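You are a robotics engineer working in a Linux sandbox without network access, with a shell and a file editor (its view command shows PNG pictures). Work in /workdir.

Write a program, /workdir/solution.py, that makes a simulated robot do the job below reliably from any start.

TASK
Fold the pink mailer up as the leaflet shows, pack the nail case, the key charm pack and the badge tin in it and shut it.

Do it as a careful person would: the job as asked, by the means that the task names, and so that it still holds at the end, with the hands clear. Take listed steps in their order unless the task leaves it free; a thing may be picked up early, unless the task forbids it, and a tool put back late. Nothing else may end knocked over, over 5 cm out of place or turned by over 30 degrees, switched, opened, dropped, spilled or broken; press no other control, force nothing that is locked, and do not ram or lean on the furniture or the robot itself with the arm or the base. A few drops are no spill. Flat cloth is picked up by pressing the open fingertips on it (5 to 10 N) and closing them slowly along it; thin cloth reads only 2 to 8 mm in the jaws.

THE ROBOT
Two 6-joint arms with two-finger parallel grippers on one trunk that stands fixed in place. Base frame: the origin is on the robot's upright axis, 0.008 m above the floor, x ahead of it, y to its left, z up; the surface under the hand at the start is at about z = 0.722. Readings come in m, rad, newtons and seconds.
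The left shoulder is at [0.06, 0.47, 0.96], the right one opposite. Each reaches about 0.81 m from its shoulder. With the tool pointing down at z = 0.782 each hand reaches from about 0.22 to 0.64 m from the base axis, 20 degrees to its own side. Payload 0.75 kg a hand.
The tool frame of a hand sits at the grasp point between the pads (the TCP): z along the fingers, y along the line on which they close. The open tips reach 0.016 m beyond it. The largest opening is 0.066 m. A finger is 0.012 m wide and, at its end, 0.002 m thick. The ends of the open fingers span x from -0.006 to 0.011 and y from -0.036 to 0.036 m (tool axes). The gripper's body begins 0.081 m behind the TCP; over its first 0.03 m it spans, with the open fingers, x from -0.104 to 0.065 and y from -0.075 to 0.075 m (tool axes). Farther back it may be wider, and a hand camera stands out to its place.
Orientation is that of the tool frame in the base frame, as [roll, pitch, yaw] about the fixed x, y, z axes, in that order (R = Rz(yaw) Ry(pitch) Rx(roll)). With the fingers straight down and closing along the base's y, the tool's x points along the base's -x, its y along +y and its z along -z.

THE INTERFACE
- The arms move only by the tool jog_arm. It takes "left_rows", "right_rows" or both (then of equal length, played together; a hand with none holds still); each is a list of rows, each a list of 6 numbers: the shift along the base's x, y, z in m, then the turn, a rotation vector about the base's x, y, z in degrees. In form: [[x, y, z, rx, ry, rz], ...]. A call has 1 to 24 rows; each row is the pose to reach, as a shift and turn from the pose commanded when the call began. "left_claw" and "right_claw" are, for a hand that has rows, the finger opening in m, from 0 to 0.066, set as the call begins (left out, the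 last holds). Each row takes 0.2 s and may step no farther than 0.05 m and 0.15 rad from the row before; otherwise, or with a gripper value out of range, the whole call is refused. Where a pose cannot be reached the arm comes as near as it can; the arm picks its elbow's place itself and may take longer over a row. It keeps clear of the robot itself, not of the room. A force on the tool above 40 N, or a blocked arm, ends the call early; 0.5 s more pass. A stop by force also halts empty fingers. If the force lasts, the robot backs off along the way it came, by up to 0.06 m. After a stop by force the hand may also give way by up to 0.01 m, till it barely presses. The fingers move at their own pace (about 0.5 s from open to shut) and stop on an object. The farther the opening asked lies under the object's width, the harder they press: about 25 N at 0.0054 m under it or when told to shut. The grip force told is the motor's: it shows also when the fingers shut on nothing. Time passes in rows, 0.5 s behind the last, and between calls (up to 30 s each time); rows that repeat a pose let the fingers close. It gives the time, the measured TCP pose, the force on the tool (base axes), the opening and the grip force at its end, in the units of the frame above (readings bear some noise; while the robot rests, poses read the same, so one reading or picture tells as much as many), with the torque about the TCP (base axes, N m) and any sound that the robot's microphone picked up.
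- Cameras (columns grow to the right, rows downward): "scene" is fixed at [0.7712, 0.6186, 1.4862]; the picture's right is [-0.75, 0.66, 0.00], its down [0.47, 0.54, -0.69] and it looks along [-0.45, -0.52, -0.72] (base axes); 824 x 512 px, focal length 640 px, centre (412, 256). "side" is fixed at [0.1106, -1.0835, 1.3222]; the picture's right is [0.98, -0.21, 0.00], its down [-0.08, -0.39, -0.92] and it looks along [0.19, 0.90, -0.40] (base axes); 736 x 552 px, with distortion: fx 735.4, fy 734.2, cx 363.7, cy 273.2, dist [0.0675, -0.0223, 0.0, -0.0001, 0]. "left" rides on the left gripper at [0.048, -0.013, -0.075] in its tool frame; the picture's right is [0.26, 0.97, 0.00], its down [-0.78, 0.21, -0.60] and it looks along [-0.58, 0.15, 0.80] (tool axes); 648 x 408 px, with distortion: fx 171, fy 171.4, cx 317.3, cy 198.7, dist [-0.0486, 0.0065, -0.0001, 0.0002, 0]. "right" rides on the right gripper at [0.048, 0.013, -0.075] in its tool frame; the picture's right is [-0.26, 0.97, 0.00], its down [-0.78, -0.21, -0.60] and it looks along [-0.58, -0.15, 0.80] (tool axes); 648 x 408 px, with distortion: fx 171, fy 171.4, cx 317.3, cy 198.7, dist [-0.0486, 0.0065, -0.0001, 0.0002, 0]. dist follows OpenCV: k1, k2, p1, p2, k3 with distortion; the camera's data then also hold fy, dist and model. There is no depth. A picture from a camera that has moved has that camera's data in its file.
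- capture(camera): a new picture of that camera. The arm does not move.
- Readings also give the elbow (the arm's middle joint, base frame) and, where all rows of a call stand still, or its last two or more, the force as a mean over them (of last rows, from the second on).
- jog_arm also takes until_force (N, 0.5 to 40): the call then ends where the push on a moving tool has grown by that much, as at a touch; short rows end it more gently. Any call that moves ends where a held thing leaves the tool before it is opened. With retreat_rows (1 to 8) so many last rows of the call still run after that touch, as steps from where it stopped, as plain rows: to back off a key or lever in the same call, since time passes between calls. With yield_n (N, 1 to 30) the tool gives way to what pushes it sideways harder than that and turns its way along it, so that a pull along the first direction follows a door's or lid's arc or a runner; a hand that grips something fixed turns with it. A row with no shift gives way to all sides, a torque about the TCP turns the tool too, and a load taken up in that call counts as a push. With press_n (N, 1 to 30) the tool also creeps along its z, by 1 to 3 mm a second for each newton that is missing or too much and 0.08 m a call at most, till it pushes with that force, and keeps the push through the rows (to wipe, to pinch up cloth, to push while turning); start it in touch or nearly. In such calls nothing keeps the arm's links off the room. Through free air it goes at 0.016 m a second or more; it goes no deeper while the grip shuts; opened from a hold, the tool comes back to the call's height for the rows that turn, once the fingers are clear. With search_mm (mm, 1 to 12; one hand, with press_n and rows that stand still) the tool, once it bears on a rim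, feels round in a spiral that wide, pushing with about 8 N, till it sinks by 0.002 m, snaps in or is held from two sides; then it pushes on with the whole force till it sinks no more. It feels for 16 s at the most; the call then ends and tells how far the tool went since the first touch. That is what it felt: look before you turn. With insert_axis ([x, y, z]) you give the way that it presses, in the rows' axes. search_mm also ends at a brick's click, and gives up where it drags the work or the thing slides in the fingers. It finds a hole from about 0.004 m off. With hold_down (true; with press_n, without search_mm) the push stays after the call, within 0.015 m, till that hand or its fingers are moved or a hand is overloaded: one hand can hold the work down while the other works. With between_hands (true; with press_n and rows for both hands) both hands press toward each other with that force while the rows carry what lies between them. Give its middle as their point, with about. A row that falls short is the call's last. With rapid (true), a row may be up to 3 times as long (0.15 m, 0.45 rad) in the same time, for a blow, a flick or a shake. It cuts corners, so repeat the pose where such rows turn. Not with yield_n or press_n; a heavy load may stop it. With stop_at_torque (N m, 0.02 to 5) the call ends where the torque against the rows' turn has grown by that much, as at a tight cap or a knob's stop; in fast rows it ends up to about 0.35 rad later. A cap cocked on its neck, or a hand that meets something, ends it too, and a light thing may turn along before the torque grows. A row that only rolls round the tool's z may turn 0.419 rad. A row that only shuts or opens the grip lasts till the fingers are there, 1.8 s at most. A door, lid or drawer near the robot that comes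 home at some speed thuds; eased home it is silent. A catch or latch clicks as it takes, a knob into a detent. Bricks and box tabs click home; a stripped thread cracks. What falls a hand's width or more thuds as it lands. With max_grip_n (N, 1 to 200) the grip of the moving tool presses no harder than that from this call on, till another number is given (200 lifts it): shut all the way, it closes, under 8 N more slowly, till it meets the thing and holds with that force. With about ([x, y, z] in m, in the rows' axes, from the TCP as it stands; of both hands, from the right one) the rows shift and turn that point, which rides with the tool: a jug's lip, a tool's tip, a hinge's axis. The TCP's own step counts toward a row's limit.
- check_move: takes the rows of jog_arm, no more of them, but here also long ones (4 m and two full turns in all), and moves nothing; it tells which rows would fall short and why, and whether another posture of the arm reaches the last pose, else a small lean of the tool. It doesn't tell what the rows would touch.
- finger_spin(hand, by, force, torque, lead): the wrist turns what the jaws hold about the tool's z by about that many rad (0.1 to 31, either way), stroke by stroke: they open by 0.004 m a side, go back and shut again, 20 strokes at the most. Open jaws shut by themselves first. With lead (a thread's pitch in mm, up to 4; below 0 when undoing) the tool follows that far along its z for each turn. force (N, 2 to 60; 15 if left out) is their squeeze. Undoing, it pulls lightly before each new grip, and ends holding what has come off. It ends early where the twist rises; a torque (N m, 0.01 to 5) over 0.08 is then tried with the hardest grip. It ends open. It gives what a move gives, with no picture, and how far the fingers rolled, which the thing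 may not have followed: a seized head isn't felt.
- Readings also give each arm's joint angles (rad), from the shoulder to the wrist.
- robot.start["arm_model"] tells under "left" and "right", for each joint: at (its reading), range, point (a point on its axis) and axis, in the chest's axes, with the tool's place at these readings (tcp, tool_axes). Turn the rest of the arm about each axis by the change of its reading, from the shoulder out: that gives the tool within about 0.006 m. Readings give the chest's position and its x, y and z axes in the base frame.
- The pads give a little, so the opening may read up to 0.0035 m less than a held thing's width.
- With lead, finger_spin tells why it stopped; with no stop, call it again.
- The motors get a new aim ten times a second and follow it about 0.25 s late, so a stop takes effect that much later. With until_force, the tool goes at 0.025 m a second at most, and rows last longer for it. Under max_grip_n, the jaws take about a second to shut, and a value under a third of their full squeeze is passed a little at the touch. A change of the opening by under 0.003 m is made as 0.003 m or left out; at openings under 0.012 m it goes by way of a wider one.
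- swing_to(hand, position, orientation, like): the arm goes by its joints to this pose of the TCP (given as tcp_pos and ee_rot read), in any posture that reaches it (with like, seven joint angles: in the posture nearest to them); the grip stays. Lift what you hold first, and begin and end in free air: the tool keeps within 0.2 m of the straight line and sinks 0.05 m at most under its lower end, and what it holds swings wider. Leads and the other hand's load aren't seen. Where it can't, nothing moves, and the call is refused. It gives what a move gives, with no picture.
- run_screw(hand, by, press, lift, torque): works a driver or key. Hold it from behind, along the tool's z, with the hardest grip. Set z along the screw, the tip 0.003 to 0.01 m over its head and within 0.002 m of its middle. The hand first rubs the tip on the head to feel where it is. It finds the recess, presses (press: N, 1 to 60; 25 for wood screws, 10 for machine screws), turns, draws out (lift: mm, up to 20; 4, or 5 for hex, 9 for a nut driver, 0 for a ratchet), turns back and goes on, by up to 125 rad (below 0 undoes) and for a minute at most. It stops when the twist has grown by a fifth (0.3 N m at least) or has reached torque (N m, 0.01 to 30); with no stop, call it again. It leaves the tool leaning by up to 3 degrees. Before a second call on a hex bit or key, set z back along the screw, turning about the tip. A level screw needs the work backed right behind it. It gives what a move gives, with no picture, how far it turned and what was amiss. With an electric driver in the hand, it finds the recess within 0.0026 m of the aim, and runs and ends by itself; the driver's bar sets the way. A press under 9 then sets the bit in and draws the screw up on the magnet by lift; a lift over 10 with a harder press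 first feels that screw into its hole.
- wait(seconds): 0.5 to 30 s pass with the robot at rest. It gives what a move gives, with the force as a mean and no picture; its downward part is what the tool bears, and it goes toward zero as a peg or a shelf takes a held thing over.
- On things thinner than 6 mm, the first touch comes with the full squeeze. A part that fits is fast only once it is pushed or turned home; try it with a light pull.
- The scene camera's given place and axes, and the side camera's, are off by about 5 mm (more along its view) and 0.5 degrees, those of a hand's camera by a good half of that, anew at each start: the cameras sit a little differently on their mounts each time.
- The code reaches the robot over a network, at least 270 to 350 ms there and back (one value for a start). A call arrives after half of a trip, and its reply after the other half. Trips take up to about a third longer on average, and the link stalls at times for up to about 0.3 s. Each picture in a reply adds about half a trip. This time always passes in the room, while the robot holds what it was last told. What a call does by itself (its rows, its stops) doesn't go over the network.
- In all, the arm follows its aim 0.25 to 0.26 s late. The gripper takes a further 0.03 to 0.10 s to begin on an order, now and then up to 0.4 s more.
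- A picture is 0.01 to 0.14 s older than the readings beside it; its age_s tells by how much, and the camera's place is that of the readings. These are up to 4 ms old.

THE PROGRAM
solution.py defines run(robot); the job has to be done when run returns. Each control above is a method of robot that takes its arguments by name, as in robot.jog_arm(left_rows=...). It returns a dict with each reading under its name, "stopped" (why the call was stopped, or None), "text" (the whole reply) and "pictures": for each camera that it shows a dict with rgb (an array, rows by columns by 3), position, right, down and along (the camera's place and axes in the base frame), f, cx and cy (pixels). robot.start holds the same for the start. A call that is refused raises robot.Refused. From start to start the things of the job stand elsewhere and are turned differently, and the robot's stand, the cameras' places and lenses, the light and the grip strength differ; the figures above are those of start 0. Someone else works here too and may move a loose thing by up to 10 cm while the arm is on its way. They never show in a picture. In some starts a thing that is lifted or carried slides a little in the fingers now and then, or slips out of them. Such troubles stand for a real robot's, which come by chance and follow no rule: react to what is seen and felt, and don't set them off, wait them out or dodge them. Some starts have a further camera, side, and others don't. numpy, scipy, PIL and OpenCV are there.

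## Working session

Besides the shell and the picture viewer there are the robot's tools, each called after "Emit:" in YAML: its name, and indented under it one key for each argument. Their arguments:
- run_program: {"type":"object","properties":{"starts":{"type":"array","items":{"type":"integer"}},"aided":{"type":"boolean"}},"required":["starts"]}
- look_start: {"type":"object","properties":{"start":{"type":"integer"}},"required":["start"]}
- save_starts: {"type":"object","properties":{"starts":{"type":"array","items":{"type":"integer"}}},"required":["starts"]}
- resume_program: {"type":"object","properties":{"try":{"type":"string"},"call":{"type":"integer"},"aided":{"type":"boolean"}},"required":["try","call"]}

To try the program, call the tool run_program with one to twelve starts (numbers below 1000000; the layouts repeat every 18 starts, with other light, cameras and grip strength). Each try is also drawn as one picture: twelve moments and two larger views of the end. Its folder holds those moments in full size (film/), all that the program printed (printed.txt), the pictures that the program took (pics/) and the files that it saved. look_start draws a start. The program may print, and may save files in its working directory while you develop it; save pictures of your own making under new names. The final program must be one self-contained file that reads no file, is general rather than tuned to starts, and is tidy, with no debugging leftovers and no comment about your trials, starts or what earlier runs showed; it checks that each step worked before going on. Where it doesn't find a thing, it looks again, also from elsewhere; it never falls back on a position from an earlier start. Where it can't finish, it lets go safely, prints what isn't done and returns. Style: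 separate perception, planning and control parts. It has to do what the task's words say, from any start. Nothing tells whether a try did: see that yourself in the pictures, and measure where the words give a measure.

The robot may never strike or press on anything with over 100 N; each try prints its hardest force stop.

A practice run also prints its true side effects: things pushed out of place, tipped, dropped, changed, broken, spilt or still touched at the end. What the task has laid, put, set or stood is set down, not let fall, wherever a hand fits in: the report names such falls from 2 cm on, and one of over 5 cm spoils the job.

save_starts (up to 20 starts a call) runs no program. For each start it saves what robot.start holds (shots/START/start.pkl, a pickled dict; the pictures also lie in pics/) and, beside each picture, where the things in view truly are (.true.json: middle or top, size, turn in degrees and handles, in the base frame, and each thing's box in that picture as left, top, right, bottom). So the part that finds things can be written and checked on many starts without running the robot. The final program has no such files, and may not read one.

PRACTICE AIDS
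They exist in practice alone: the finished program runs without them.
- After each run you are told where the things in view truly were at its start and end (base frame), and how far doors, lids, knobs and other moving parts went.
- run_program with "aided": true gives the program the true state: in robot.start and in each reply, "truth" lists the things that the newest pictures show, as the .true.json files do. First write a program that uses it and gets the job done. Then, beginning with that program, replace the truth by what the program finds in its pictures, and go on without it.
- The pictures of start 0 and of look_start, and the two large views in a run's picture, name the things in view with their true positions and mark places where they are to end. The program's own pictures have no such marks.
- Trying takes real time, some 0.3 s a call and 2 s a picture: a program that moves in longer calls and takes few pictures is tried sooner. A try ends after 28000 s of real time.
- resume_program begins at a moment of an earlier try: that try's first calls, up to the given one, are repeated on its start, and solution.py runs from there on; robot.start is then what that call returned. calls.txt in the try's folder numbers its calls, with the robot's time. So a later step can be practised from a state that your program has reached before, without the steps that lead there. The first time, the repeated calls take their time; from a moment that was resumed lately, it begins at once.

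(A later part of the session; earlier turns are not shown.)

```bash
cd /workdir && cat src/10_kin.py src/20_model.py src/30_control.py
```

```text
import contextlib
import copy

import cv2
import numpy as np
from scipy.optimize import least_squares
from scipy.spatial.transform import Rotation

# ----------------------------------------------------------------------------
# Geometry and arm kinematics
# ----------------------------------------------------------------------------

MM = 1e-3
HANDS = ("left", "right")
SIDE = {"left": 1, "right": -1}
DOWN = np.diag([-1.0, 1.0, -1.0])
TIP = np.array([0.0033, 0, 0.016])
UPPER_ARM = (0.05955, 0.3)
FOREARM = 0.3
WRIST_TO_TCP = 0.1997
JOINT_LOW = np.array([-3.05, -1.81, 0.035, -3.05, -1.83, -3.05])
JOINT_HIGH = np.array([3.05, 1.221, 3.10, 3.05, 2.19, 3.05])
HAND_CORNERS = np.array([(x, y * s, z) for s in (1, -1) for x, y, z in (
    (25, 75, -81), (25, 75, -105), (-25, 75, -81), (-25, 75, -105), (65, 25, -72), (65, 25, -105),
    (-104, 22, -98), (-114, 22, -120))]) * MM
PLATFORM_X, PLATFORM_Z = 0.179, 0.861


def rot(axis, angle):
    """Rotation matrix about the x (0), y (1) or z (2) axis; the angle is in rad."""
    c, s = np.cos(angle), np.sin(angle)
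    if axis == 0:
        return np.array([[1, 0, 0], [0, c, -s], [0, s, c]])
    if axis == 1:
        return np.array([[c, 0, s], [0, 1, 0], [-s, 0, c]])
    return np.array([[c, -s, 0], [s, c, 0], [0, 0, 1]])


def rx(degrees):
    return rot(0, np.radians(degrees))


def ry(degrees):
    return rot(1, np.radians(degrees))


def rz(degrees):
    return rot(2, np.radians(degrees))


def exp_rot(vector):
    return cv2.Rodrigues(np.asarray(vector, float))[0]


def log_rot(matrix):
    return Rotation.from_matrix(matrix).as_rotvec()


def shoulder(hand):
    return np.array([0.06, 0.47 * SIDE[hand], 0.96])


def chain(hand, q):
    """Places of shoulder, elbow, wrist and TCP, the six joint axes and the tool's axes."""
    r1 = rot(2, q[0])
    r2 = r1 @ rot(1, q[1])
    r3 = r2 @ rot(1, q[2])
    r4 = r3 @ rot(2, q[3])
    r5 = r4 @ rot(1, q[4])
    base = shoulder(hand)
    elbow = base + r2 @ [UPPER_ARM[0], 0, UPPER_ARM[1]]
    wrist = elbow + r3[:, 2] * FOREARM
    tcp = wrist + r5[:, 2] * WRIST_TO_TCP
    axes = np.array([r1[:, 2], r1[:, 1], r1[:, 1], r3[:, 2], r4[:, 1], r5[:, 2]])
    return np.array([base, elbow, wrist, tcp]), axes, r5 @ rot(2, q[5])


def forward(hand, q):
    points, _, tool = chain(hand, q)
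    return points[3], tool


def meets_platform(hand, q):
    tcp, tool = forward(hand, q)
    corners = tcp + HAND_CORNERS @ tool.T
    return bool(np.any((corners[:, 0] < PLATFORM_X) & (corners[:, 2] < PLATFORM_Z)))


def jacobian(hand, q):
    points, axes, _ = chain(hand, q)
    return np.vstack([np.cross(axes, points[3] - points[[0, 0, 1, 2, 2, 2]]).T, axes.T])


def inverse(hand, tcp, tool, bent=1):
    """Joint angles for a TCP pose, elbow up and wrist bent forward (1) or back (-1); None beyond reach."""
    wrist = tcp - tool[:, 2] * WRIST_TO_TCP - shoulder(hand)
    upper, bend = np.hypot(*UPPER_ARM), np.arctan2(*UPPER_ARM)
    span = np.linalg.norm(wrist)
    if not 0.05 < span < upper + FOREARM - 1e-4:
        return None
    q1 = np.arctan2(wrist[1], wrist[0])
    lift = np.arccos((upper ** 2 + span ** 2 - FOREARM ** 2) / (2 * upper * span))
    q2 = np.arctan2(np.hypot(wrist[0], wrist[1]), wrist[2]) - lift - bend
    q3 = np.pi + bend - np.arccos((upper ** 2 + FOREARM ** 2 - span ** 2) / (2 * upper * FOREARM))
    m = (rot(2, q1) @ rot(1, q2 + q3)).T @ tool
    return np.array([q1, q2, q3, np.arctan2(bent * m[1, 2], bent * m[0, 2]), bent * np.arccos(np.clip(m[2, 2], -1, 1)),
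                     np.arctan2(bent * m[2, 1], -bent * m[2, 0])])


# ----------------------------------------------------------------------------
# The mailer: a tree of flat panels. Its frame has u toward the lid, v to the
# left and z up from the table; lengths are in mm and angles in degrees.
# ----------------------------------------------------------------------------

CARD = 3.0
BASE_U, BASE_V = 59.0, 98.4
WALL = 63.0
EAR_V = 95.0
LID_V = 86.8
LID_U = BASE_U + WALL
TUCK_U = 236.4


def mirrored(half):
    """An outline that is symmetric in v, from its left half."""
    return list(half) + [(u, -v) for u, v in reversed(half)]


def mailer_panels():
    """name -> (parent, a point of the crease, its axis, outline in the flat blank)."""
    panels = {
        "base": (None, (0, 0), (0, 0), mirrored([(BASE_U, BASE_V), (-BASE_U, BASE_V)])),
        "front": ("base", (-BASE_U, 0), (0, 1),
                  mirrored([(-BASE_U, EAR_V), (-LID_U, EAR_V), (-LID_U, 10.5), (-114.6, 7.4), (-111.7, 2)])),
        "back": ("base", (BASE_U, 0), (0, -1), mirrored([(LID_U, EAR_V), (BASE_U, EAR_V)])),
        "lid": ("back", (LID_U, 0), (0, -1), mirrored([(TUCK_U, LID_V), (LID_U, LID_V)])),
        "tuck": ("lid", (TUCK_U, 0), (0, -1),
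                 mirrored([(293, 64), (291.6, 71), (287.5, 77.5), (281, 82), (274, 83.8), (TUCK_U, 83.8)])),
    }
    ear = [(62, EAR_V), (119.5, EAR_V), (117, 124), (103, 149.5), (66, 149.5), (62.5, 146)]
    wing = [(124, LID_V), (228.5, LID_V), (210, 141), (171.5, 141), (152, 128), (134, 111), (129.5, 104), (125.5, 95)]
    for hand, s in SIDE.items():
        def own(points, flip=1, s=s):
            return [(u * flip, v * s) for u, v in points][::s * flip]
        outer, top = BASE_V + WALL, BASE_V + WALL + 7
        panels.update({
            hand + " front ear": ("front", (0, s * EAR_V), (s, 0), own(ear, -1)),
            hand + " back ear": ("back", (0, s * EAR_V), (s, 0), own(ear)),
            hand + " wing": ("lid", (0, s * LID_V), (s, 0), own(wing)),
            hand + " outer": ("base", (0, s * BASE_V), (s, 0),
                              own([(-60.4, BASE_V), (60.4, BASE_V), (60.4, outer), (-60.4, outer)])),
            hand + " top": (hand + " outer", (0, s * outer), (s, 0),
                            own([(-56.5, outer), (56.5, outer), (56.5, top), (-56.5, top)])),
            hand + " inner": (hand + " top", (0, s * top), (s, 0),
                              own([(-56.5, top), (56.5, top), (53.5, 229), (-53.5, 229)])),
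        })
    return panels


PANELS = mailer_panels()


def panel_frames(folds):
    """name -> (R, t): takes a point of the flat blank (z from its mid-plane) to the mailer's frame."""
    frames = {"base": (np.eye(3), np.array([0, 0, CARD / 2]))}
    for name, (parent, point, axis, _) in PANELS.items():
        if parent:
            r, t = frames[parent]
            turn = rx(folds.get(name, 0) * axis[0]) if axis[0] else ry(folds.get(name, 0) * axis[1])
            crease = np.array([*point, 0.0])
            frames[name] = (r @ turn, t + r @ (crease - turn @ crease))
    return frames


def stacked_frames(folds):
    return [np.array(part) for part in zip(*panel_frames(folds).values())]


def rest_angle(bent):
    """Where a crease springs back to after it was bent so far."""
    return max(0.0, 0.55 * (bent - 8))


def rim_samples():
    """Points on the panels' rims in the flat blank: their places, outward normals and panel numbers."""
    found = []
    for number, (_, _, _, outline) in enumerate(PANELS.values()):
        for a, b in zip(np.array(outline), np.roll(outline, -1, 0)):
            length = np.linalg.norm(b - a)
            along = (b - a) / length
            for p in a + along * np.arange(2.5, length - 2, 4)[:, None]:
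                on_tab = abs(p[1]) > 228 and 17 < abs(p[0]) < 45
                if not on_tab:
                    found.append([*p, 0, along[1], -along[0], 0, number])
    found = np.array(found)
    return found[:, :3], found[:, 3:6], found[:, 6].astype(int)


def panel_map():
    """The flat blank as a picture of panel numbers, a cell to a mm, with the base's middle at MAP_MIDDLE."""
    cells = np.full((2 * MAP_MIDDLE + 1,) * 2, 255, np.uint8)
    for number, (_, _, _, outline) in enumerate(PANELS.values()):
        cv2.fillPoly(cells, [np.int32(np.round(outline) + MAP_MIDDLE)], number)
    return cells


def hangs_on(name, crease):
    return name is not None and (name == crease or hangs_on(PANELS[name][0], crease))


MAP_MIDDLE = 300
PANEL_MAP = panel_map()
CREASES = list(PANELS)[1:]
HANGS_ON = np.array([[hangs_on(name, crease) for crease in CREASES] for name in PANELS])
CREASE_POINTS = np.array([[*PANELS[name][1], 0] for name in CREASES], float)
CREASE_AXES = np.array([[*PANELS[name][2], 0] for name in CREASES], float)
RIM_POINTS, RIM_NORMALS, RIM_PANELS = rim_samples()


def meets_card(frames, eye, rays):
    """Which of the rays from the eye meet the mailer; all in its frame."""
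    r, t = frames
    start = np.einsum("pij,pi->pj", r, eye - t).astype(np.float32)[..., None]
    ways = r.transpose(0, 2, 1).astype(np.float32) @ rays.T.astype(np.float32)
    reach = -start[:, 2:] / np.where(ways[:, 2:] == 0, np.float32(1e-9), ways[:, 2:])
    cells = np.clip(start[:, :2] + ways[:, :2] * reach + (MAP_MIDDLE + 0.5), 0, 2 * MAP_MIDDLE).astype(int)
    return ((PANEL_MAP[cells[:, 1], cells[:, 0]] == np.arange(len(r))[:, None]) & (reach[:, 0] > 0)).any(0)



# ----------------------------------------------------------------------------
# Control: true fingertip paths -> jog rows, with the joints' sag and friction fed forward
# ----------------------------------------------------------------------------

ROW_TIME = 0.2
SAG = np.array([0, 3.1, 1.85, 14, 8, 50]) * 1e-3
FRICTION = np.array([3.0, 7.6, 7.7, 2.7, 3.6, 3.8]) * 1e-3
FRICTION_BY_LOAD = np.array([0, 1.4, 0, 0, 0, 0]) * 1e-3
STIFFNESS = np.array([150, 265, 260, 100, 150, 50])
OPEN = 66


class Trouble(Exception):
    """A step that cannot be done as planned."""


class Slipped(Trouble):
    """What a hand held has left it."""


def gravity_load(hand, q):
    points, axes, tool = chain(hand, q)
    pivots = points[[0, 0, 1, 2, 2, 2]]
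    lumps = ((points[1], 1.0, 2), (points[2], 0.5, 3), (points[2] + tool @ [-0.01, 0, 0.09], 0.8, 6))
    load = np.zeros(6)
    for place, mass, carriers in lumps:
        lever = place - pivots[:carriers]
        load[:carriers] += 9.8 * mass * (lever[:, 0] * axes[:carriers, 1] - lever[:, 1] * axes[:carriers, 0])
    return load


class Arm:
    """One arm's calibration and state. A pose is (place of the fingertips' middle, tool axes)."""

    def __init__(self, hand, reply):
        self.hand = hand
        self.offset = np.zeros(6)
        self.mount = np.zeros(6)
        self.read(reply)
        self.take_over()

    def read(self, reply):
        self.tcp = np.array(reply[self.hand + "_tcp_pos"])
        self.tool = Rotation.from_euler("xyz", reply[self.hand + "_ee_rot"]).as_matrix()
        self.angles = reply[self.hand + "_joint angles"]
        self.bent = 1 if self.angles[5] >= 0 else -1
        self.q = inverse(self.hand, self.tcp, self.tool, self.bent)
        self.force = np.array(reply.get(self.hand + "_mean force", reply[self.hand + "_ft_force"]))
        self.width = reply[self.hand + "_grip_width"] / MM
        self.squeeze = reply[self.hand + "_finger_force"]

    def take_over(self, keep_aim=False):
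        """The robot's command is the measured pose; an aim that is kept is taken up again with the next move."""
        self.command = (self.tcp, self.tool)
        self.slack = keep_aim
        if not keep_aim:
            self.aim = self.q
            self.lean = np.zeros(6)
            self.push = np.zeros(3)

    def true_pose(self, q):
        tcp, tool = forward(self.hand, q + self.offset)
        return tcp + tool @ TIP, tool

    @property
    def pose(self):
        return self.true_pose(self.q)

    @property
    def aimed(self):
        return self.true_pose(self.aim)

    def joints(self, pose):
        """The joint readings that give a true pose; None where the arm cannot get there."""
        q = inverse(self.hand, pose[0] - pose[1] @ TIP, pose[1], self.bent)
        if q is None:
            return None
        q = q - self.offset
        inside = np.all(q > JOINT_LOW + 0.02) and np.all(q < JOINT_HIGH - 0.02)
        return q if inside and q[2] > 0.36 and abs(q[4]) > 0.12 and not meets_platform(self.hand, q) else None

    def push_torque(self, q):
        lever = forward(self.hand, q)[1] @ TIP
        return jacobian(self.hand, q).T @ np.r_[self.push, np.cross(lever, self.push)]

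    def command_for(self, q, lean):
        load = gravity_load(self.hand, q)
        lead = lean * (FRICTION + FRICTION_BY_LOAD * abs(load)) - SAG * load
        if self.push.any():
            lead = lead + self.push_torque(q) / STIFFNESS
        return forward(self.hand, q + lead)


def blend(a, b, t):
    return a[0] + (b[0] - a[0]) * t, exp_rot(log_rot(b[1] @ a[1].T) * t) @ a[1]


def gap(a, b):
    return np.linalg.norm(b[0] - a[0]), np.linalg.norm(log_rot(b[1] @ a[1].T))


class Rig:
    """Both arms and the cameras."""

    def __init__(self, robot):
        self.robot = robot
        self.reply = robot.start
        self.arms = {hand: Arm(hand, robot.start) for hand in HANDS}

    def __getitem__(self, hand):
        return self.arms[hand]

    def note(self, reply):
        self.reply = reply
        for arm in self.arms.values():
            arm.read(reply)

    def anchor(self, hand, **posture):
        """Makes the commanded pose known, by a swing to where the hand stands in free air."""
        arm = self[hand]
        command = arm.command_for(arm.q, np.zeros(6))
        angles = Rotation.from_matrix(command[1]).as_euler("xyz")
        self.note(self.robot.swing_to(hand=hand, position=command[0].tolist(), orientation=angles.tolist(), **posture))
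        arm.take_over()
        arm.command = command

    def bend_wrist(self, hand, bent):
        """Changes to the posture with the wrist bent forward (1) or back (-1), out on the hand's own side."""
        arm = self[hand]
        if arm.bent != bent:
            s = SIDE[hand]
            self.travel({hand: arm.true_pose(np.radians([-15 * s, -15, 125, -90 * s, 25, 90 * s]))})
            like = np.array(arm.angles)
            like[[4, 6]] -= np.pi * np.sign(like[[4, 6]])
            like[5] *= -1
            self.anchor(hand, like=like.tolist())

    def sample(self, paths, speed, turn_speed):
        """Rows (aimed joints, friction lean, command) for each hand; waypoints are passed together."""
        rows = {h: [(self[h].aim, self[h].lean, self[h].command)] for h in paths}
        now = {h: self[h].aimed for h in paths}

        def add(states):
            new = {h: (q, lean, self[h].command_for(q, lean)) for h, (q, lean) in states.items()}
            parts = max(max(np.divide(gap(rows[h][-1][2], new[h][2]), (0.048, 0.14))) for h in new)
            for h, (q, lean, command) in new.items():
                last = rows[h][-1][2]
                rows[h] += [(q, lean, blend(last, command, t)) for t in np.linspace(0, 1, int(parts) + 2)[1:]]

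        for k in range(max(map(len, paths.values()))):
            goal = {h: path[min(k, len(path) - 1)] for h, path in paths.items()}
            seconds = max(max(np.divide(gap(now[h], goal[h]), (speed, turn_speed))) for h in paths)
            count = int(seconds / ROW_TIME + 0.8) or 1
            for i in range(1, count + 1):
                states, sharp = {}, False
                for h in paths:
                    q = self[h].joints(blend(now[h], goal[h], i / count))
                    if q is None or abs(q - rows[h][-1][0]).max() > 2:
                        raise Trouble(f"the {h} hand cannot reach {np.round(goal[h][0], 3)}")
                    step = q - rows[h][-1][0]
                    lean = np.clip(rows[h][-1][1] + step / 0.001, -1, 1)
                    sharp |= bool(np.any((abs(lean - rows[h][-1][1]) * abs(step))[1:3] > 0.008))
                    states[h] = (q, lean)
                if sharp and i == 1:
                    add({h: (rows[h][-1][0], states[h][1]) for h in paths})
                add(states)
            now = goal
        return {h: r[1:] for h, r in rows.items()}

    def move(self, paths, speed=0.15, turn_speed=0.65, claws=None, dwell=0, **options):
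        """Takes each hand's fingertips through its poses; the claws (mm) are set as the move begins."""
        paths = {h: [p] if isinstance(p, tuple) else list(p) for h, p in paths.items()}
        claws, moving = dict(claws or {}), list(paths)
        for h, arm in self.arms.items():
            if h in claws or arm.slack:
                paths.setdefault(h, [arm.aimed])
            arm.slack = False
        rows = {h: r + r[-1:] * dwell for h, r in self.sample(paths, speed, turn_speed).items()}
        for first in range(0, len(next(iter(rows.values()))), 24):
            order = dict(options)
            for h, all_rows in rows.items():
                tcp, tool = self[h].command
                order[h + "_rows"] = [np.r_[p - tcp, np.degrees(log_rot(r @ tool.T))].tolist()
                                      for _, _, (p, r) in all_rows[first:first + 24]]
                if h in claws:
                    order[h + "_claw"] = round(float(claws.pop(h)) * MM, 4)
            self.note(self.robot.jog_arm(**order))
            for h, all_rows in rows.items():
                self[h].aim, self[h].lean, self[h].command = all_rows[first:first + 24][-1]
            if self.reply["stopped"] or "out of reach" in self.reply["text"]:
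                for hand, arm in self.arms.items():
                    arm.take_over(keep_aim=hand not in moving)
                why = self.reply["stopped"] or "a hand fell short of its path"
                raise (Slipped if "left the tool" in why else Trouble)(why)

    def travel(self, paths, claws=None, speed=0.22, **options):
        """Goes through free air from pose to pose by the joints, so that the wrists turn the way they can."""
        dense = {}
        for hand, path in paths.items():
            arm = self[hand]
            stops = [arm.aim] + [arm.joints(p) for p in ([path] if isinstance(path, tuple) else path)]
            if any(q is None for q in stops):
                raise Trouble(f"the {hand} hand cannot reach its work")
            dense[hand] = [arm.true_pose(q) for a, b in zip(stops, stops[1:])
                           for q in np.linspace(a, b, int(abs(b - a).max() / 0.36) + 2)[1:]]
        self.move(dense, speed, claws=claws, **options)

    def claw(self, hand, width, **options):
        self.move({}, claws={hand: width}, dwell=1, **options)

    def press(self, forces, **options):
        """Leans the hands down on what they touch with so many newtons, till they are told 0."""
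        for hand, force in forces.items():
            arm = self[hand]
            arm.push = np.array([0, 0, -force])
            arm.lean = np.tanh(arm.push_torque(arm.aim) / 0.4)
        self.move({hand: self[hand].aimed for hand in forces}, dwell=2, **options)

    def look(self, name):
        """A new picture; a hand's camera is placed by that arm's calibration."""
        view = View(self.robot.capture(camera=name)["pictures"][name], name)
        if name in HANDS:
            view.ride(self[name])
        return view
```

```bash
cd /workdir && cat src/50_plan.py src/60_job.py
```

```text
# ----------------------------------------------------------------------------
# Planning: fingertip poses for each fold. They are laid out for the left hand
# and the mailer's left half; a Side mirrors them for the right.
# ----------------------------------------------------------------------------

U, V, UP = np.eye(3)


def sin(degrees):
    return np.sin(np.radians(degrees))


def cos(degrees):
    return np.cos(np.radians(degrees))


def leaning(out=0, ahead=0):
    """The way from the fingertips to the wrist of a hand that leans to its own side and toward the lid."""
    return rx(-out) @ ry(ahead) @ UP


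def on_panel(name, folds, u, v, out=0):
    """Where a point of the flat blank comes to lie; out is its distance from the mid-plane, toward the outside."""
    r, t = panel_frames(folds)[name]
    return r @ [u, v, -out] + t


class Side:
    """The mailer's frame as one hand sees it, with v growing toward that hand."""

    def __init__(self, frame, hand):
        self.frame = frame
        self.flip = np.diag([1.0, SIDE[hand], 1.0])

    def pose(self, place, back, jaw, finger=0):
        """The jaws close along jaw; the point that lies finger mm along it from their middle comes to place."""
        z = -unit(np.asarray(back, float))
        y = unit(jaw - z * (z @ jaw))
        return self.frame.pose(self.flip @ (place - y * finger), self.flip @ np.c_[np.cross(y, z), y, z] @ self.flip)

    def shifted(self, pose, by):
        return pose[0] + self.frame.axes @ self.flip @ by * MM, pose[1]

    def place(self, pose, finger=0):
        return self.flip @ self.frame.local(pose[0] + pose[1][:, 1] * self.flip[1, 1] * finger * MM)


def backed_off(pose, back=0, up=0):
    return pose[0] + (UP * up - pose[1][:, 2] * back) * MM, pose[1]


def lever(side, crease, outward, jaw, width, angle, dip=1.9, lean=0):
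    """One fingertip on a crease and the other one dip mm lower, at the flap's cut edge; the hand turns with the flap."""
    turn = angle - np.degrees(dip / width)
    back = UP * cos(turn) - outward * sin(turn)
    along = outward * cos(turn) + UP * sin(turn)
    aside = abs(np.cross(outward, UP))
    place = np.r_[crease, CARD - 0.5] + outward + back * 5 * abs(sin(lean))
    sign = jaw @ outward
    return side.pose(place, back * cos(lean) + aside * sin(lean), along * sign, -sign * width / 2)


def under_edge(edge, outward, slope, depth, half):
    """Where a fingertip stands that reaches so deep under a flap's edge, along the given slope."""
    return edge + outward * (half * sin(slope) - depth * cos(slope)) - UP * (half * cos(slope) + depth * sin(slope))


def back_ear_grip(side, wall, ear=None, radius=22, finger=0):
    """A pinch on the back ear; the ear is turned so that the hand stays above the table at every angle of the wall."""
    name = "left back ear"
    folds = {"back": wall, name: np.interp(wall, (20, 80, 95, 162), (44, 0, 0, -40))}
    r = panel_frames(folds)[name][0]
    place = on_panel(name, folds if ear is None else {name: ear}, 98, EAR_V + radius)
    return side.pose(place, r @ [cos(66), sin(66), 0], -r[:, 2], finger)


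def front_wall_push(side, wall):
    """The outer fingertip of the half-open claw on the front wall's outside."""
    edge = on_panel("front", {"front": wall}, -LID_U, -76)
    place = under_edge(edge, -U, max(wall, 65), 15, 1.5)
    return side.pose(place, leaning(16, -np.interp(wall, (30, 60, 165), (20, 26, 40))), U, -28)


def front_wall_grip(side, wall):
    """The jaws astride the front wall's upper edge."""
    r = ry(wall)
    return side.pose(on_panel("front", {"front": wall}, -BASE_U - 38, 50), r @ [-cos(22), sin(22), 0], r[:, 2])


def back_wall_push(side, wall, v=84):
    """Shut fingertips behind the back wall, under the wing."""
    return side.pose(on_panel("back", {"back": wall}, BASE_U + 36, v, 4), leaning(56, 22), U)


def ear_push(side, wall_name, wall, ear):
    """Shut fingertips on the outside of an ear of a standing wall; at the back the hand ducks under the wing."""
    name = f"left {wall_name} ear"
    folds = {wall_name: wall, name: ear}
    if wall_name == "front":
        return side.pose(on_panel(name, folds, -93, EAR_V + 39, 5), leaning(18), unit(U - 2 * V))
    return side.pose(on_panel(name, folds, 92, EAR_V + 39, 4),
                     leaning(np.interp(ear, (40, 130), (50, 62)), np.interp(ear, (0, 140), (14, -14))), U)


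def side_wall_grip(side, outer, slope):
    """A pinch on the inner wall's cut edge; slope is that wall's angle from the table."""
    top = (slope - outer - 20) / 2
    place = on_panel("left inner", {"left outer": outer, "left top": top, "left inner": top + 20}, 0, 214)
    return side.pose(place, leaning(min(90 - slope, 48), np.interp(slope, (50, 80), (6, -6))), V)


def side_wall_roll(side, outer, roll):
    """One fingertip on the outer wall and one on the inner wall, which is rolled so far from it: (pose, opening)."""
    folds = {"left outer": outer, "left top": roll / 2, "left inner": roll / 2}
    behind = on_panel("left outer", folds, -2, BASE_V + WALL - np.interp(roll, (70, 150), (21, 34)), 2)
    ahead = on_panel("left inner", folds, -2, BASE_V + WALL + 7 + np.interp(roll, (30, 60, 130, 170), (44, 39, 39, 34)), 2)
    _, out, down = behind - ahead
    lean = min(np.degrees(np.arctan2(-down, out)), 52)
    width = min(np.hypot(out, down), OPEN)
    return side.pose(ahead, leaning(lean, np.interp(lean, (20, 45), (-10, 6))), rx(-lean) @ V, -width / 2), width


# ----------------------------------------------------------------------------
# The job, step by step
# ----------------------------------------------------------------------------

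OTHER = {"left": "right", "right": "left"}


class Job:

    def __init__(self, rig):
        self.rig = rig
        self.frame = None
        self.folds = dict.fromkeys(CREASES, 0.0)
        self.pink = {}
        self.holds = {}

    def side(self, hand):
        return Side(self.frame, hand)

    def mark(self, label):
        pass

    def rest_pose(self, hand):
        return self.side(hand).pose((-20, 240, 190), leaning(32), U)

    def survey(self, hand, spans=None):
        """Looks from the hand's own side where the mailer is and how its flaps stand."""
        rig = self.rig
        rig.travel({hand: self.rest_pose(hand)}, {hand: OPEN}, dwell=1)
        support, agreement, frame, folds = fit_mailer(rig.look(hand), self.pink[hand], self.frame, self.folds,
                                                      spans or {}, self.frame.origin)
        self.frame, self.folds = Frame(np.r_[frame.origin[:2], self.frame.origin[2]], frame.heading), folds
        return support, agreement

    def trim(self, hand):
        """Corrects the mailer's place for a hand that is close to its work."""
        tips = self.rig[hand].pose[0]
        support, agreement, frame, _ = fit_mailer(self.rig.look(hand), self.pink[hand], self.frame, self.folds, {},
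                                                  tips, [()])
        self.frame = frame
        return support, agreement

    def approach(self, hand, pose, claw, back=0, up=0):
        """Comes from the hand's own side to a pose that lies back and up from the given one."""
        near = backed_off(pose, back, up)
        rest = self.rest_pose(hand)[0]
        over = (np.r_[near[0][:2], max(near[0][2], self.frame.origin[2] + 0.1)], pose[1])
        self.rig.travel({hand: [(rest, pose[1]), over, near]}, {hand: claw}, dwell=1)

    def leave(self, hand, back=0, up=0, claw=None):
        """Lets go and goes back to the hand's own side."""
        arm = self.rig[hand]
        if arm.push.any():
            self.rig.press({hand: 0})
        if claw is not None:
            self.rig.claw(hand, claw)
        near = backed_off(arm.aimed, back, up)
        over = (np.r_[near[0][:2], max(near[0][2], self.frame.origin[2] + 0.1)], near[1])
        self.rig.move({hand: [near, over, (self.rest_pose(hand)[0], near[1])]})

    def hold_down(self, hand, u, v, lean=30, width=OPEN, jaw=U):
        """Sets both fingertips on the flat card and keeps pressing."""
        back = leaning(lean) if jaw[0] else leaning(0, -lean)
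        pose = self.side(hand).pose((u, v, CARD - 0.5 + 5 * sin(lean)), back, jaw)
        self.approach(hand, pose, width, back=50)
        self.rig.move({hand: backed_off(pose, up=6)})
        self.rig.move({hand: pose}, 0.02)
        self.rig.press({hand: 18})

    def lever(self, hand, name, crease, outward, length, jaw, roll, goal, lean=0):
        """Turns a flat flap up by pinching it from its crease to its cut edge, till it rests at the goal angle."""
        rig, arm = self.rig, self.rig[hand]
        wide = min(OPEN, length + 6)

        def grip(width, turn):
            return lever(self.side(hand), crease - outward[:2] * min(rest / 3, 3), outward, jaw, width, turn, lean=lean)

        rest = self.folds[name]
        self.approach(hand, grip(wide, 0), wide, up=25)
        for _ in range(5):
            rest = self.folds[name]
            self.trim(hand)
            rig.move({hand: backed_off(grip(wide, 0), up=5)}, 0.05)
            rig.move({hand: grip(wide, 0)}, 0.02)
            rig.press({hand: 18})
            span = length * cos(rest) - 1
            rig.move({hand: grip(span, 0.5)}, 0.005, claws={hand: 0}, max_grip_n=10, dwell=6)
            self.mark("pry C")
            with contextlib.suppress(Slipped):
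                for turn in np.linspace(0, roll, 5)[1:]:
                    if arm.joints(grip(span, turn)) is None:
                        break
                    rig.move({hand: grip(span, turn)}, turn_speed=0.25)
                    self.mark(f"pry {turn:.0f}")
                    if arm.width < span - 9:
                        break
                    self.folds[name] = max(rest, rest_angle(rest + turn) - 2)
            arm.push = np.zeros(3)
            rig.move({hand: backed_off(arm.aimed, up=4)}, 0.01, claws={hand: wide}, max_grip_n=200, dwell=1)
            rig.move({hand: [backed_off(arm.aimed, up=15), backed_off(grip(wide, 0), up=45)]})
            self.mark("levered")
            if self.folds[name] >= goal:
                return
        raise Trouble(f"the {name} flap would not lift")

    def shift(self, hand, goal):
        """Drags the mailer to the goal with one hand's fingertips."""
        self.hold_down(hand, -18, 40, 22)
        self.rig.press({hand: 12})
        self.slide(goal, [hand])
        self.leave(hand, up=40)
        self.survey(hand)

    def slide(self, goal, hands=HANDS):
        """Takes the mailer along to a new place with the hands that hold it."""
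        steps = int(abs(goal.heading - self.frame.heading) / 6) + 1
        frames = [self.frame.toward(goal, (k + 1) / steps) for k in range(steps)]
        self.rig.move({h: [f.pose(self.frame.local(self.rig[h].aimed[0]), self.frame.axes.T @ self.rig[h].aimed[1])
                           for f in frames] for h in hands}, 0.05, 0.3)
        self.frame = goal

    def raise_back_wall(self, goal):
        rig = self.rig
        self.lever("left", "left back ear", (84, EAR_V), V, 54.5, V, 44, 14, lean=-18)
        self.leave("left")
        self.hold_down("right", 0, 60)
        self.survey("left", {"left back ear": (0, 60)})
        rig.bend_wrist("left", -1)
        side = self.side("left")
        scoop = [back_ear_grip(side, 0, ear, radius, 15) for ear, radius in ((2, 68), (2, 49), (15, 44), (28, 32))]
        rig.travel({"left": [backed_off(scoop[0], 40, 50), backed_off(scoop[0], up=10)]}, {"left": 30})
        rig.move({"left": scoop + [back_ear_grip(side, 0)]}, 0.04)
        rig.claw("left", 0)
        self.mark("ear gripped")

        def turn(*angles, **options):
            rig.move({"left": [back_ear_grip(self.side("left"), a) for a in np.linspace(*angles, 9)[1:]]},
                     turn_speed=0.4, **options)
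            self.mark(f"back {angles[1]}")

        turn(0, 65)
        rig.press({"right": 5})
        self.slide(goal)
        self.mark("slid")
        self.leave("right", back=70)
        self.hold_down("right", 5, 178)
        turn(65, 110)
        turn(110, 164, dwell=5)
        turn(164, 83)
        rig.claw("left", 30)
        rig.move({"left": backed_off(rig["left"].aimed, 90, 20)})
        rig.bend_wrist("left", 1)
        self.leave("right", back=50)
        self.mark("back done")
        self.survey("left", {"back": (0, 110), "left back ear": (-30, 40), "right back ear": (-30, 10)})

    def raise_front_wall(self):
        rig = self.rig
        self.lever("right", "front", (-BASE_U, 50), -U, WALL, U, 32, 11)
        self.hold_down("right", 24, 115, lean=42, width=0)
        rest = self.folds["front"] - 1

        def push(wall, inward=0):
            side = self.side("left")
            return side.shifted(front_wall_push(side, wall), U * inward)

        self.approach("left", push(rest, -14), 56, up=25)
        self.trim("left")
        rig.move({"left": [push(rest, -14), push(rest, 3)]}, 0.04)
        self.mark("front touched")
        rig.move({"left": [push(a, 3) for a in range(30, 61, 10)]}, 0.04)
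        self.mark("front 60")
        rig.move({"left": [push(a) for a in np.linspace(70, 163, 9)]}, 0.06, dwell=5)
        self.mark("front 168")
        rig.move({"left": [push(a) for a in np.linspace(150, 70, 7)]}, 0.08)
        self.leave("left", up=40)
        self.leave("right", back=50)
        self.mark("front done")
        self.survey("left", {"front": (0, 110)})

    def hold_front_wall(self, hand):
        rig = self.rig
        side = self.holds[hand] = self.side(hand)
        grip = front_wall_grip(side, self.folds["front"])
        self.approach(hand, grip, 30, back=45)
        rig.move({hand: grip}, 0.06)
        rig.move({hand: front_wall_grip(side, 82)}, 0.03, claws={hand: 0}, dwell=2)
        rig.press({hand: 8})
        self.folds["front"] = 82
        self.mark("front held")

    def start_side(self, hand):
        self.lever(hand, hand + " inner", (-10, BASE_V + WALL + 7), V, 60.6, -V, 44, 16)
        self.leave(hand)
        self.survey(hand, {hand + " inner": (0, 40)})

    def fold_ear(self, hand, wall):
        name, side = f"{hand} {wall} ear", self.side(hand)
        angles = np.linspace(self.folds[name] - 32, 142, 10)
        path = [ear_push(side, wall, np.interp(a, (0, 50), (self.folds[wall], 82)), a) for a in angles]
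        self.approach(hand, path[0], 0, back=45)
        self.rig.move({hand: path}, 0.08)
        self.mark(wall + " ear pushed")
        self.rig.move({hand: path[-2:-4:-1] + [backed_off(path[-4], 60)]})
        self.folds[name] = rest_angle(142)
        if wall == "back":
            self.right_back_wall(hand)
        self.survey(hand, {"back": (55, 90), name: (-20, 100)})

    def right_back_wall(self, hand):
        side = self.side(hand)
        self.rig.move({hand: [back_wall_push(side, 40, 140), back_wall_push(side, 40)]})
        self.rig.move({hand: [back_wall_push(side, wall) for wall in (60, 76, 92)]}, 0.05)
        self.mark("back righted")
        self.rig.move({hand: [back_wall_push(side, 76), back_wall_push(side, 60), back_wall_push(side, 55, 110)]}, 0.04)
        self.rig.move({hand: backed_off(back_wall_push(side, 55, 140), 50)})

    def curl_side(self, hand):
        rig, side = self.rig, self.side(hand)
        grip = side_wall_grip(side, 0, 20)
        start = side.shifted(grip, (0, 30, 14))
        self.approach(hand, start, 28, up=20)
        rig.move({hand: [start, grip]}, 0.06)
        rig.claw(hand, 0)
        self.mark("side gripped")
        states = (14, 42), (30, 52), (45, 62), (60, 72), (72, 80), (82, 86), (92, 90)
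        rig.move({hand: [side_wall_grip(side, *state) for state in states]}, 0.07, dwell=3)
        self.mark("side lifted")
        rig.move({hand: [side_wall_grip(side, *state) for state in ((75, 82), (52, 70))]})
        self.leave(hand, back=40, claw=30)
        for other, side in self.holds.items():
            rig.move({other: front_wall_grip(side, 90)}, 0.03)
            self.folds["front"] = 90
        self.survey(hand, {hand + " outer": (0, 70), hand + " inner": (-20, 60), hand + " top": (-10, 40)})

    def lock_side(self, hand):
        rig, side = self.rig, self.side(hand)

        def roll(*states, squeeze=0, **options):
            poses, widths = zip(*(side_wall_roll(side, *state) for state in states))
            with contextlib.suppress(Slipped):
                rig.move({hand: list(poses)}, 0.06, claws={hand: max(0, widths[-1] - squeeze)}, **options)
            self.mark(f"side {states[-1]}")

        self.approach(hand, side_wall_roll(side, 38, 10)[0], OPEN, back=15)
        roll((46, 20), (60, 22), (74, 26), (86, 32))
        roll((88, 48), (88, 64), (88, 80))
        for angle in (100, 118, 134, 148, 160, 170):
            roll((90, angle))
        roll((90, 180), squeeze=12, dwell=2)
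```

```bash
cd /workdir && cat src/40_vision.py
```

```text
# ----------------------------------------------------------------------------
# Perception: cameras, the flat blank's outline, and the arms' calibration on it
# ----------------------------------------------------------------------------

ALIKE_POINTS = 6


class View:
    """A picture with its camera."""

    def __init__(self, picture, name):
        self.name = name
        self.rgb = np.asarray(picture["rgb"], np.uint8)
        self.smooth = cv2.GaussianBlur(self.rgb.astype(np.float32), (0, 0), 0.7)
        self.place = np.array(picture["position"], float)
        self.axes = Rotation.from_matrix(np.array([picture[k] for k in ("right", "down", "along")]).T).as_matrix()
        self.focal = np.array([picture["f"], picture.get("fy", picture["f"])], float)
        self.centre = np.array([picture["cx"], picture["cy"]], float)
        self.dist = np.array(picture.get("dist", np.zeros(5)), float)

    def ride(self, arm):
        self.q = arm.q
        self.seat = (arm.tool.T @ (self.place - arm.tcp), arm.tool.T @ self.axes)
        self.place, self.axes = self.carried(arm.offset, arm.mount)

    def carried(self, offset, mount):
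        tcp, tool = forward(self.name, self.q + offset)
        return tcp + tool @ (self.seat[0] + mount[:3]), tool @ exp_rot(mount[3:]) @ self.seat[1]

    def project(self, points):
        """Pixels of base-frame points; nan outside the lens."""
        d = (points - self.place) @ self.axes
        depth = np.where(np.hypot(d[..., 0], d[..., 1]) < 2.7 * d[..., 2], d[..., 2], np.nan)
        x, y = d[..., 0] / depth, d[..., 1] / depth
        k1, k2, p1, p2, k3 = self.dist
        r = x * x + y * y
        gain = 1 + r * (k1 + r * (k2 + r * k3))
        bent = [x * gain + 2 * p1 * x * y + p2 * (r + 2 * x * x), y * gain + p1 * (r + 2 * y * y) + 2 * p2 * x * y]
        return np.stack(bent, -1) * self.focal + self.centre

    def rays(self, pixels):
        """Base-frame directions through these pixels."""
        ideal = bent = (np.asarray(pixels, float) - self.centre) / self.focal
        k1, k2, _, _, k3 = self.dist
        for _ in range(8):
            r = np.minimum((ideal ** 2).sum(-1, keepdims=True), 7.3)
            ideal = bent / (1 + r * (k1 + r * (k2 + r * k3)))
        return unit(np.concatenate([ideal, np.ones_like(r)], -1) @ self.axes.T)


def sample_image(image, pixels):
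    """Values of a float picture at a 2-d array of pixels; nan outside it."""
    grid = np.nan_to_num(pixels, nan=-99).astype(np.float32)
    return cv2.remap(image, grid, None, cv2.INTER_LINEAR, borderValue=(np.nan,) * 4)


class Frame:
    """Where the mailer lies: the middle of its base, on the table, and its heading in degrees."""

    def __init__(self, origin, heading):
        self.origin = np.array(origin, float)
        self.heading = heading
        self.axes = rz(heading)

    def world(self, local):
        return self.origin + np.asarray(local, float) @ self.axes.T * MM

    def local(self, world):
        return (world - self.origin) @ self.axes / MM

    def pose(self, local, tool=DOWN):
        return self.world(local), self.axes @ tool

    def toward(self, goal, share):
        return Frame(self.origin + (goal.origin - self.origin) * share,
                     self.heading + (goal.heading - self.heading) * share)


def unit(vectors):
    return vectors / np.maximum(np.linalg.norm(vectors, axis=-1, keepdims=True), 1e-12)


def profiles(view, points, tangents, steps):
    """Picture normals of edges at these points, and the picture's values at so many px along them."""
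    pixels = view.project(points)
    along = unit(view.project(points + tangents * 1e-4) - pixels)
    across = np.c_[-along[:, 1], along[:, 0]]
    return across, sample_image(view.smooth, pixels[:, None] + across[:, None] * steps[:, None])


def peaks(rows):
    """Index and height of each row's highest value, and how far between samples its true peak lies."""
    rows = np.nan_to_num(rows, nan=-99)
    i, k = np.arange(len(rows)), rows[:, 1:-1].argmax(1) + 1
    bend = np.minimum(rows[i, k - 1] - 2 * rows[i, k] + rows[i, k + 1], -1e-6)
    return k, rows[i, k], 0.5 * np.clip((rows[i, k - 1] - rows[i, k + 1]) / bend, -2, 2)


def rim_offsets(view, frame, folds, reach):
    """Finds the mailer's outline near its expected place.

    Gives points, picture normals, offsets in px, and how the points move with each crease.
    """
    r, t = frames = stacked_frames(folds)
    eye = frame.local(view.place)
    own = r[RIM_PANELS]
    points = np.einsum("nij,nj->ni", own, RIM_POINTS) + t[RIM_PANELS]
    normals = np.einsum("nij,nj->ni", own, RIM_NORMALS)
    sight = unit(points - eye)
    face = own[:, :, 2] * -np.sign((own[:, :, 2] * sight).sum(1, keepdims=True))
    points += face * CARD / 2 * ((sight * normals).sum(1, keepdims=True) > 0)
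    tangents = np.cross(face, normals)
    aside = unit(np.cross(sight, tangents)) / view.focal[0]
    sight = unit(points - eye)
    shown = meets_card(frames, eye, sight - 4 * aside)
    for pixels in (2, 4, 3 + reach / 2):
        shown &= ~meets_card(frames, eye, sight + pixels * aside)
    steps = np.arange(-reach - 3, reach + 3.01, 0.5)
    across, colour = profiles(view, frame.world(points), tangents @ frame.axes.T, steps)
    pink, light = colour[..., 0] - colour[..., 1], colour.max(2)
    k, drop, fraction = peaks(pink[:, 4:-8] - pink[:, 8:-4])
    i = np.arange(len(k))
    good = (drop > 12) & (light[i, k + 12] > 0.4 * light[i, k]) & (pink[i, k + 12] < 0.4 * pink[i, k])
    good &= shown & (pink[i, k] > 15)
    pivots = np.einsum("pij,pj->pi", r[1:], CREASE_POINTS) + t[1:]
    levers = np.cross(np.einsum("pij,pj->pi", r[1:], CREASE_AXES), points[good, None] - pivots)
    levers = levers * HANGS_ON[RIM_PANELS[good], :, None] @ frame.axes.T * np.radians(MM)
    return frame.world(points[good]), across[good], (steps[k + 6] + fraction / 2)[good], levers


FINGER_EDGES = np.array([[[12.5, 10.2, -4], [8.1, 2.8, 16]], [[8.1, 0, 16], [-1.4, 0, 16]],
                         [[-1.4, 0, 16], [-8.3, 1.85, -4]]])


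def finger_offsets(view, width, reach):
    """As rim_offsets, for the open fingertips' dark outline; the view stands in the tool's frame."""
    share = np.linspace(0.12, 0.88, 7)[:, None, None]
    spans = FINGER_EDGES[:, 1] - FINGER_EDGES[:, 0]
    points = (FINGER_EDGES[:, 0] + spans * share).reshape(-1, 3) + [0, width / 2, 0]
    tangents = np.tile(unit(spans), (len(share), 1))
    points, tangents = np.r_[points, points * [1, -1, 1]] * MM, np.r_[tangents, tangents * [-1, 1, -1]]
    steps = np.arange(-reach - 2, reach + 2.01, 0.5)
    across, colour = profiles(view, points, tangents, steps)
    light = colour.mean(2)
    k, rise, fraction = peaks(light[:, 4:] - light[:, :-4])
    good = rise > 12
    return points[good], across[good], (steps[k + 2] + fraction / 2)[good], np.zeros((good.sum(), 0, 3))


def fit_camera(view, finder, reaches, spread):
    """Moves the view's camera, and the finder's own unknowns, till the finder's edges fit.

    Gives those unknowns, the information matrix and the number of edge points that agree.
    """
    place, axes = view.place, view.axes
    prior = np.diag(1 / np.square(spread))
    state = np.zeros(len(spread))
    for reach in reaches:
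        points, across, offsets, levers = finder(reach, state[6:])
        pixels = view.project(points)
        pull = np.nan_to_num([((view.project(points + e) - pixels) * across).sum(1) / 1e-5 for e in np.eye(3) * 1e-5]).T
        slopes = np.c_[-pull, np.cross(pull, points - view.place), np.einsum("ni,nki->nk", pull, levers)]
        step, scale = np.zeros(len(state)), max(0.5, reach / 5)
        for _ in range(6):
            weights = (1 + ((offsets - slopes @ step) / scale) ** 2) ** -1.5 / scale ** 2 / ALIKE_POINTS
            information = slopes.T @ (slopes * weights[:, None])
            step = np.linalg.solve(information + prior, slopes.T @ (weights * offsets) - prior @ state)
        state = state + step
        view.place, view.axes = place + state[:3], exp_rot(state[3:6]) @ axes
    return state[6:], information + prior * 1e-3, int(np.sum(abs(offsets - slopes @ step) < 0.8))


def fit_camera_to_blank(view, frame, reaches=(24, 20, 16, 12, 9, 7, 5, 4, 3, 3)):
    spread = np.r_[[0.05] * 3, [0.25] * 3, [0.01] * len(CREASES)]
    _, information, support = fit_camera(view, lambda reach, _: rim_offsets(view, frame, {}, reach), reaches, spread)
    return information[:6, :6], support


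def fit_mount(view, width):
    """How a hand's camera sits off its told seat, from its own fingertips: (twist, information, support)."""
    own = copy.copy(view)
    own.place, own.axes = view.seat
    _, information, support = fit_camera(own, lambda reach, _: finger_offsets(own, width, reach),
                                         (16, 12, 8, 5, 3, 2), [0.01] * 3 + [0.012] * 3)
    return np.r_[own.place - view.seat[0], log_rot(own.axes @ view.seat[1].T)], information, support


def solve_calibration(fits, mounts, frame):
    """Joint offsets and camera seats of both arms, and the blank's frame, from views fitted to it."""
    roots = [np.linalg.cholesky(information / 2).T for _, information in fits]
    spread = np.r_[np.tile(np.r_[np.radians([1.5, 1, 1, 4, 3, 4]), [0.003] * 3, np.radians([0.3] * 3)], 2),
                   0.03, 0.03, 0.02, 0.1]

    def misfits(x):
        turn, out = rot(2, x[27]), []
        for (view, _), root in zip(fits, roots):
            own = x[:12] if view.name == "left" else x[12:24]
            place, axes = view.carried(own[:6], own[6:])
            place = turn.T @ (place - frame.origin - x[24:27]) + frame.origin
            out.append(root @ np.r_[place - view.place, log_rot(turn.T @ axes @ view.axes.T)])
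        return np.array(out)

    def seats(x):
        return np.concatenate([np.linalg.cholesky(mounts[hand][1] * 3).T @ (own - mounts[hand][0])
                               for hand, own in zip(HANDS, (x[6:12], x[18:24]))])

    weights, x = np.ones(len(fits)), np.zeros(28)
    for _ in range(4):
        x = least_squares(lambda y: np.r_[(misfits(y) * weights[:, None]).ravel(), seats(y), y / spread], x,
                          x_scale=spread, method="lm").x
        errors = np.linalg.norm(misfits(x), axis=1)
        weights = 1 / (1 + (errors / max(4.0, 2 * np.median(errors))) ** 2)
    return x[:24].reshape(2, 2, 6), Frame(frame.origin + x[24:27], frame.heading + np.degrees(x[27])), errors


def tint(colour):
    """Redness and blueness against green, which shade leaves much the same."""
    return np.log((colour[..., [0, 2]] + 6) / (colour[..., 1:2] + 6))


class Outline:
    """Rays through a picture that vote for card (1) or against it (-1); dark ones may show an arm and don't vote."""

    def __init__(self, view, pink, middle, count=2500):
        height, width = view.rgb.shape[:2]
        pixels = np.mgrid[2:width:3, 2:height:3].reshape(2, -1).T
        rays, colour = view.rays(pixels), view.smooth[pixels[:, 1], pixels[:, 0]]
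        off, light = tint(colour) - pink, colour.max(1)
        card = (off[:, 0] > np.where(light > 248, -0.27, -0.14)) & (off[:, 0] < 0.36) & (abs(off[:, 1]) < 0.22)
        ahead = np.maximum(rays @ (middle - view.place), 0)
        near = np.linalg.norm(view.place + rays * ahead[:, None] - middle, axis=1) < 0.42
        lit = np.flatnonzero(near & (light > np.where(card, 0.33, 0.42) * np.percentile(light, 85)))
        chosen = np.random.default_rng(0).permutation(lit)[:count]
        self.eye, self.rays, self.votes = view.place, rays[chosen], np.where(card[chosen], 1, -1)

    def covered(self, frame, frames):
        return meets_card(frames, frame.local(self.eye), self.rays @ frame.axes)

    def score(self, frame, frames):
        return int(self.votes[self.covered(frame, frames)].sum())

    def agreement(self, frame, folds):
        votes = self.votes[self.covered(frame, stacked_frames(folds))]
        return np.sum(votes > 0) / (len(votes) + 5)

    def climb(self, frame, folds, steps):
        """Shifts and turns the frame, by steps of so many mm, as long as the outline fits better."""
        frames = stacked_frames(folds)
        best = self.score(frame, frames)
        ways = [np.array(way) - 1 for way in np.ndindex(3, 3, 3) if 0 < np.abs(np.array(way) - 1).sum() < 3]
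        for step in steps:
            for _ in range(8):
                before = best
                for way in ways:
                    other = Frame(frame.world([*way[:2] * step, 0]), frame.heading + way[2] * step / 2.2)
                    score = self.score(other, frames)
                    if score > best + 2:
                        frame, best = other, score
                if best == before:
                    break
        return frame, best

    def sweep(self, frame, folds, name, span):
        """The angle within the span at which a flap fits best."""
        angles = np.arange(span[0], span[1] + 1, 4.0)
        scores = [self.score(frame, stacked_frames({**folds, name: a})) for a in angles]
        return angles[np.argmax(scores - abs(angles - folds.get(name, 0)) * 0.05)]


def fit_mailer(view, pink, frame, folds, spans, pivot, searches=((), (24, 12, 6, 3))):
    """The mailer's frame and folds as one picture shows them, truest at the pivot; None if it doesn't fit.

    The creases named in spans may stand anywhere within them, the others about as the folds say.
    """
    outline = Outline(view, pink, frame.origin)
    spread = np.r_[[0.01] * 3, 0.008, 0.008, 0.1,
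                   [12 if name in spans else 3 if abs(folds.get(name, 0)) > 3 else 0.7 for name in CREASES]]
    fits = []
    for steps in searches:
        start, angles = outline.climb(frame, folds, steps)[0], dict(folds)
        for name, span in spans.items():
            angles[name] = outline.sweep(start, angles, name, span)
        angles = np.array([angles.get(name, 0) for name in CREASES])
        own = copy.copy(view)
        change, _, support = fit_camera(
            own, lambda reach, by: rim_offsets(own, start, dict(zip(CREASES, angles + by)), reach),
            (16, 12, 9, 7, 5, 4, 3, 3), spread)
        turn = view.axes @ own.axes.T
        heading = start.heading + np.degrees(log_rot(turn)[2])
        lever = start.local(own.place + (pivot - view.place) @ turn)
        found = Frame(pivot - rz(heading) @ lever * MM, heading), dict(zip(CREASES, angles + change))
        fits.append((support, outline.agreement(*found), *found))
    return max(fits, key=lambda fit: fit[0] * fit[1] ** 4)
```

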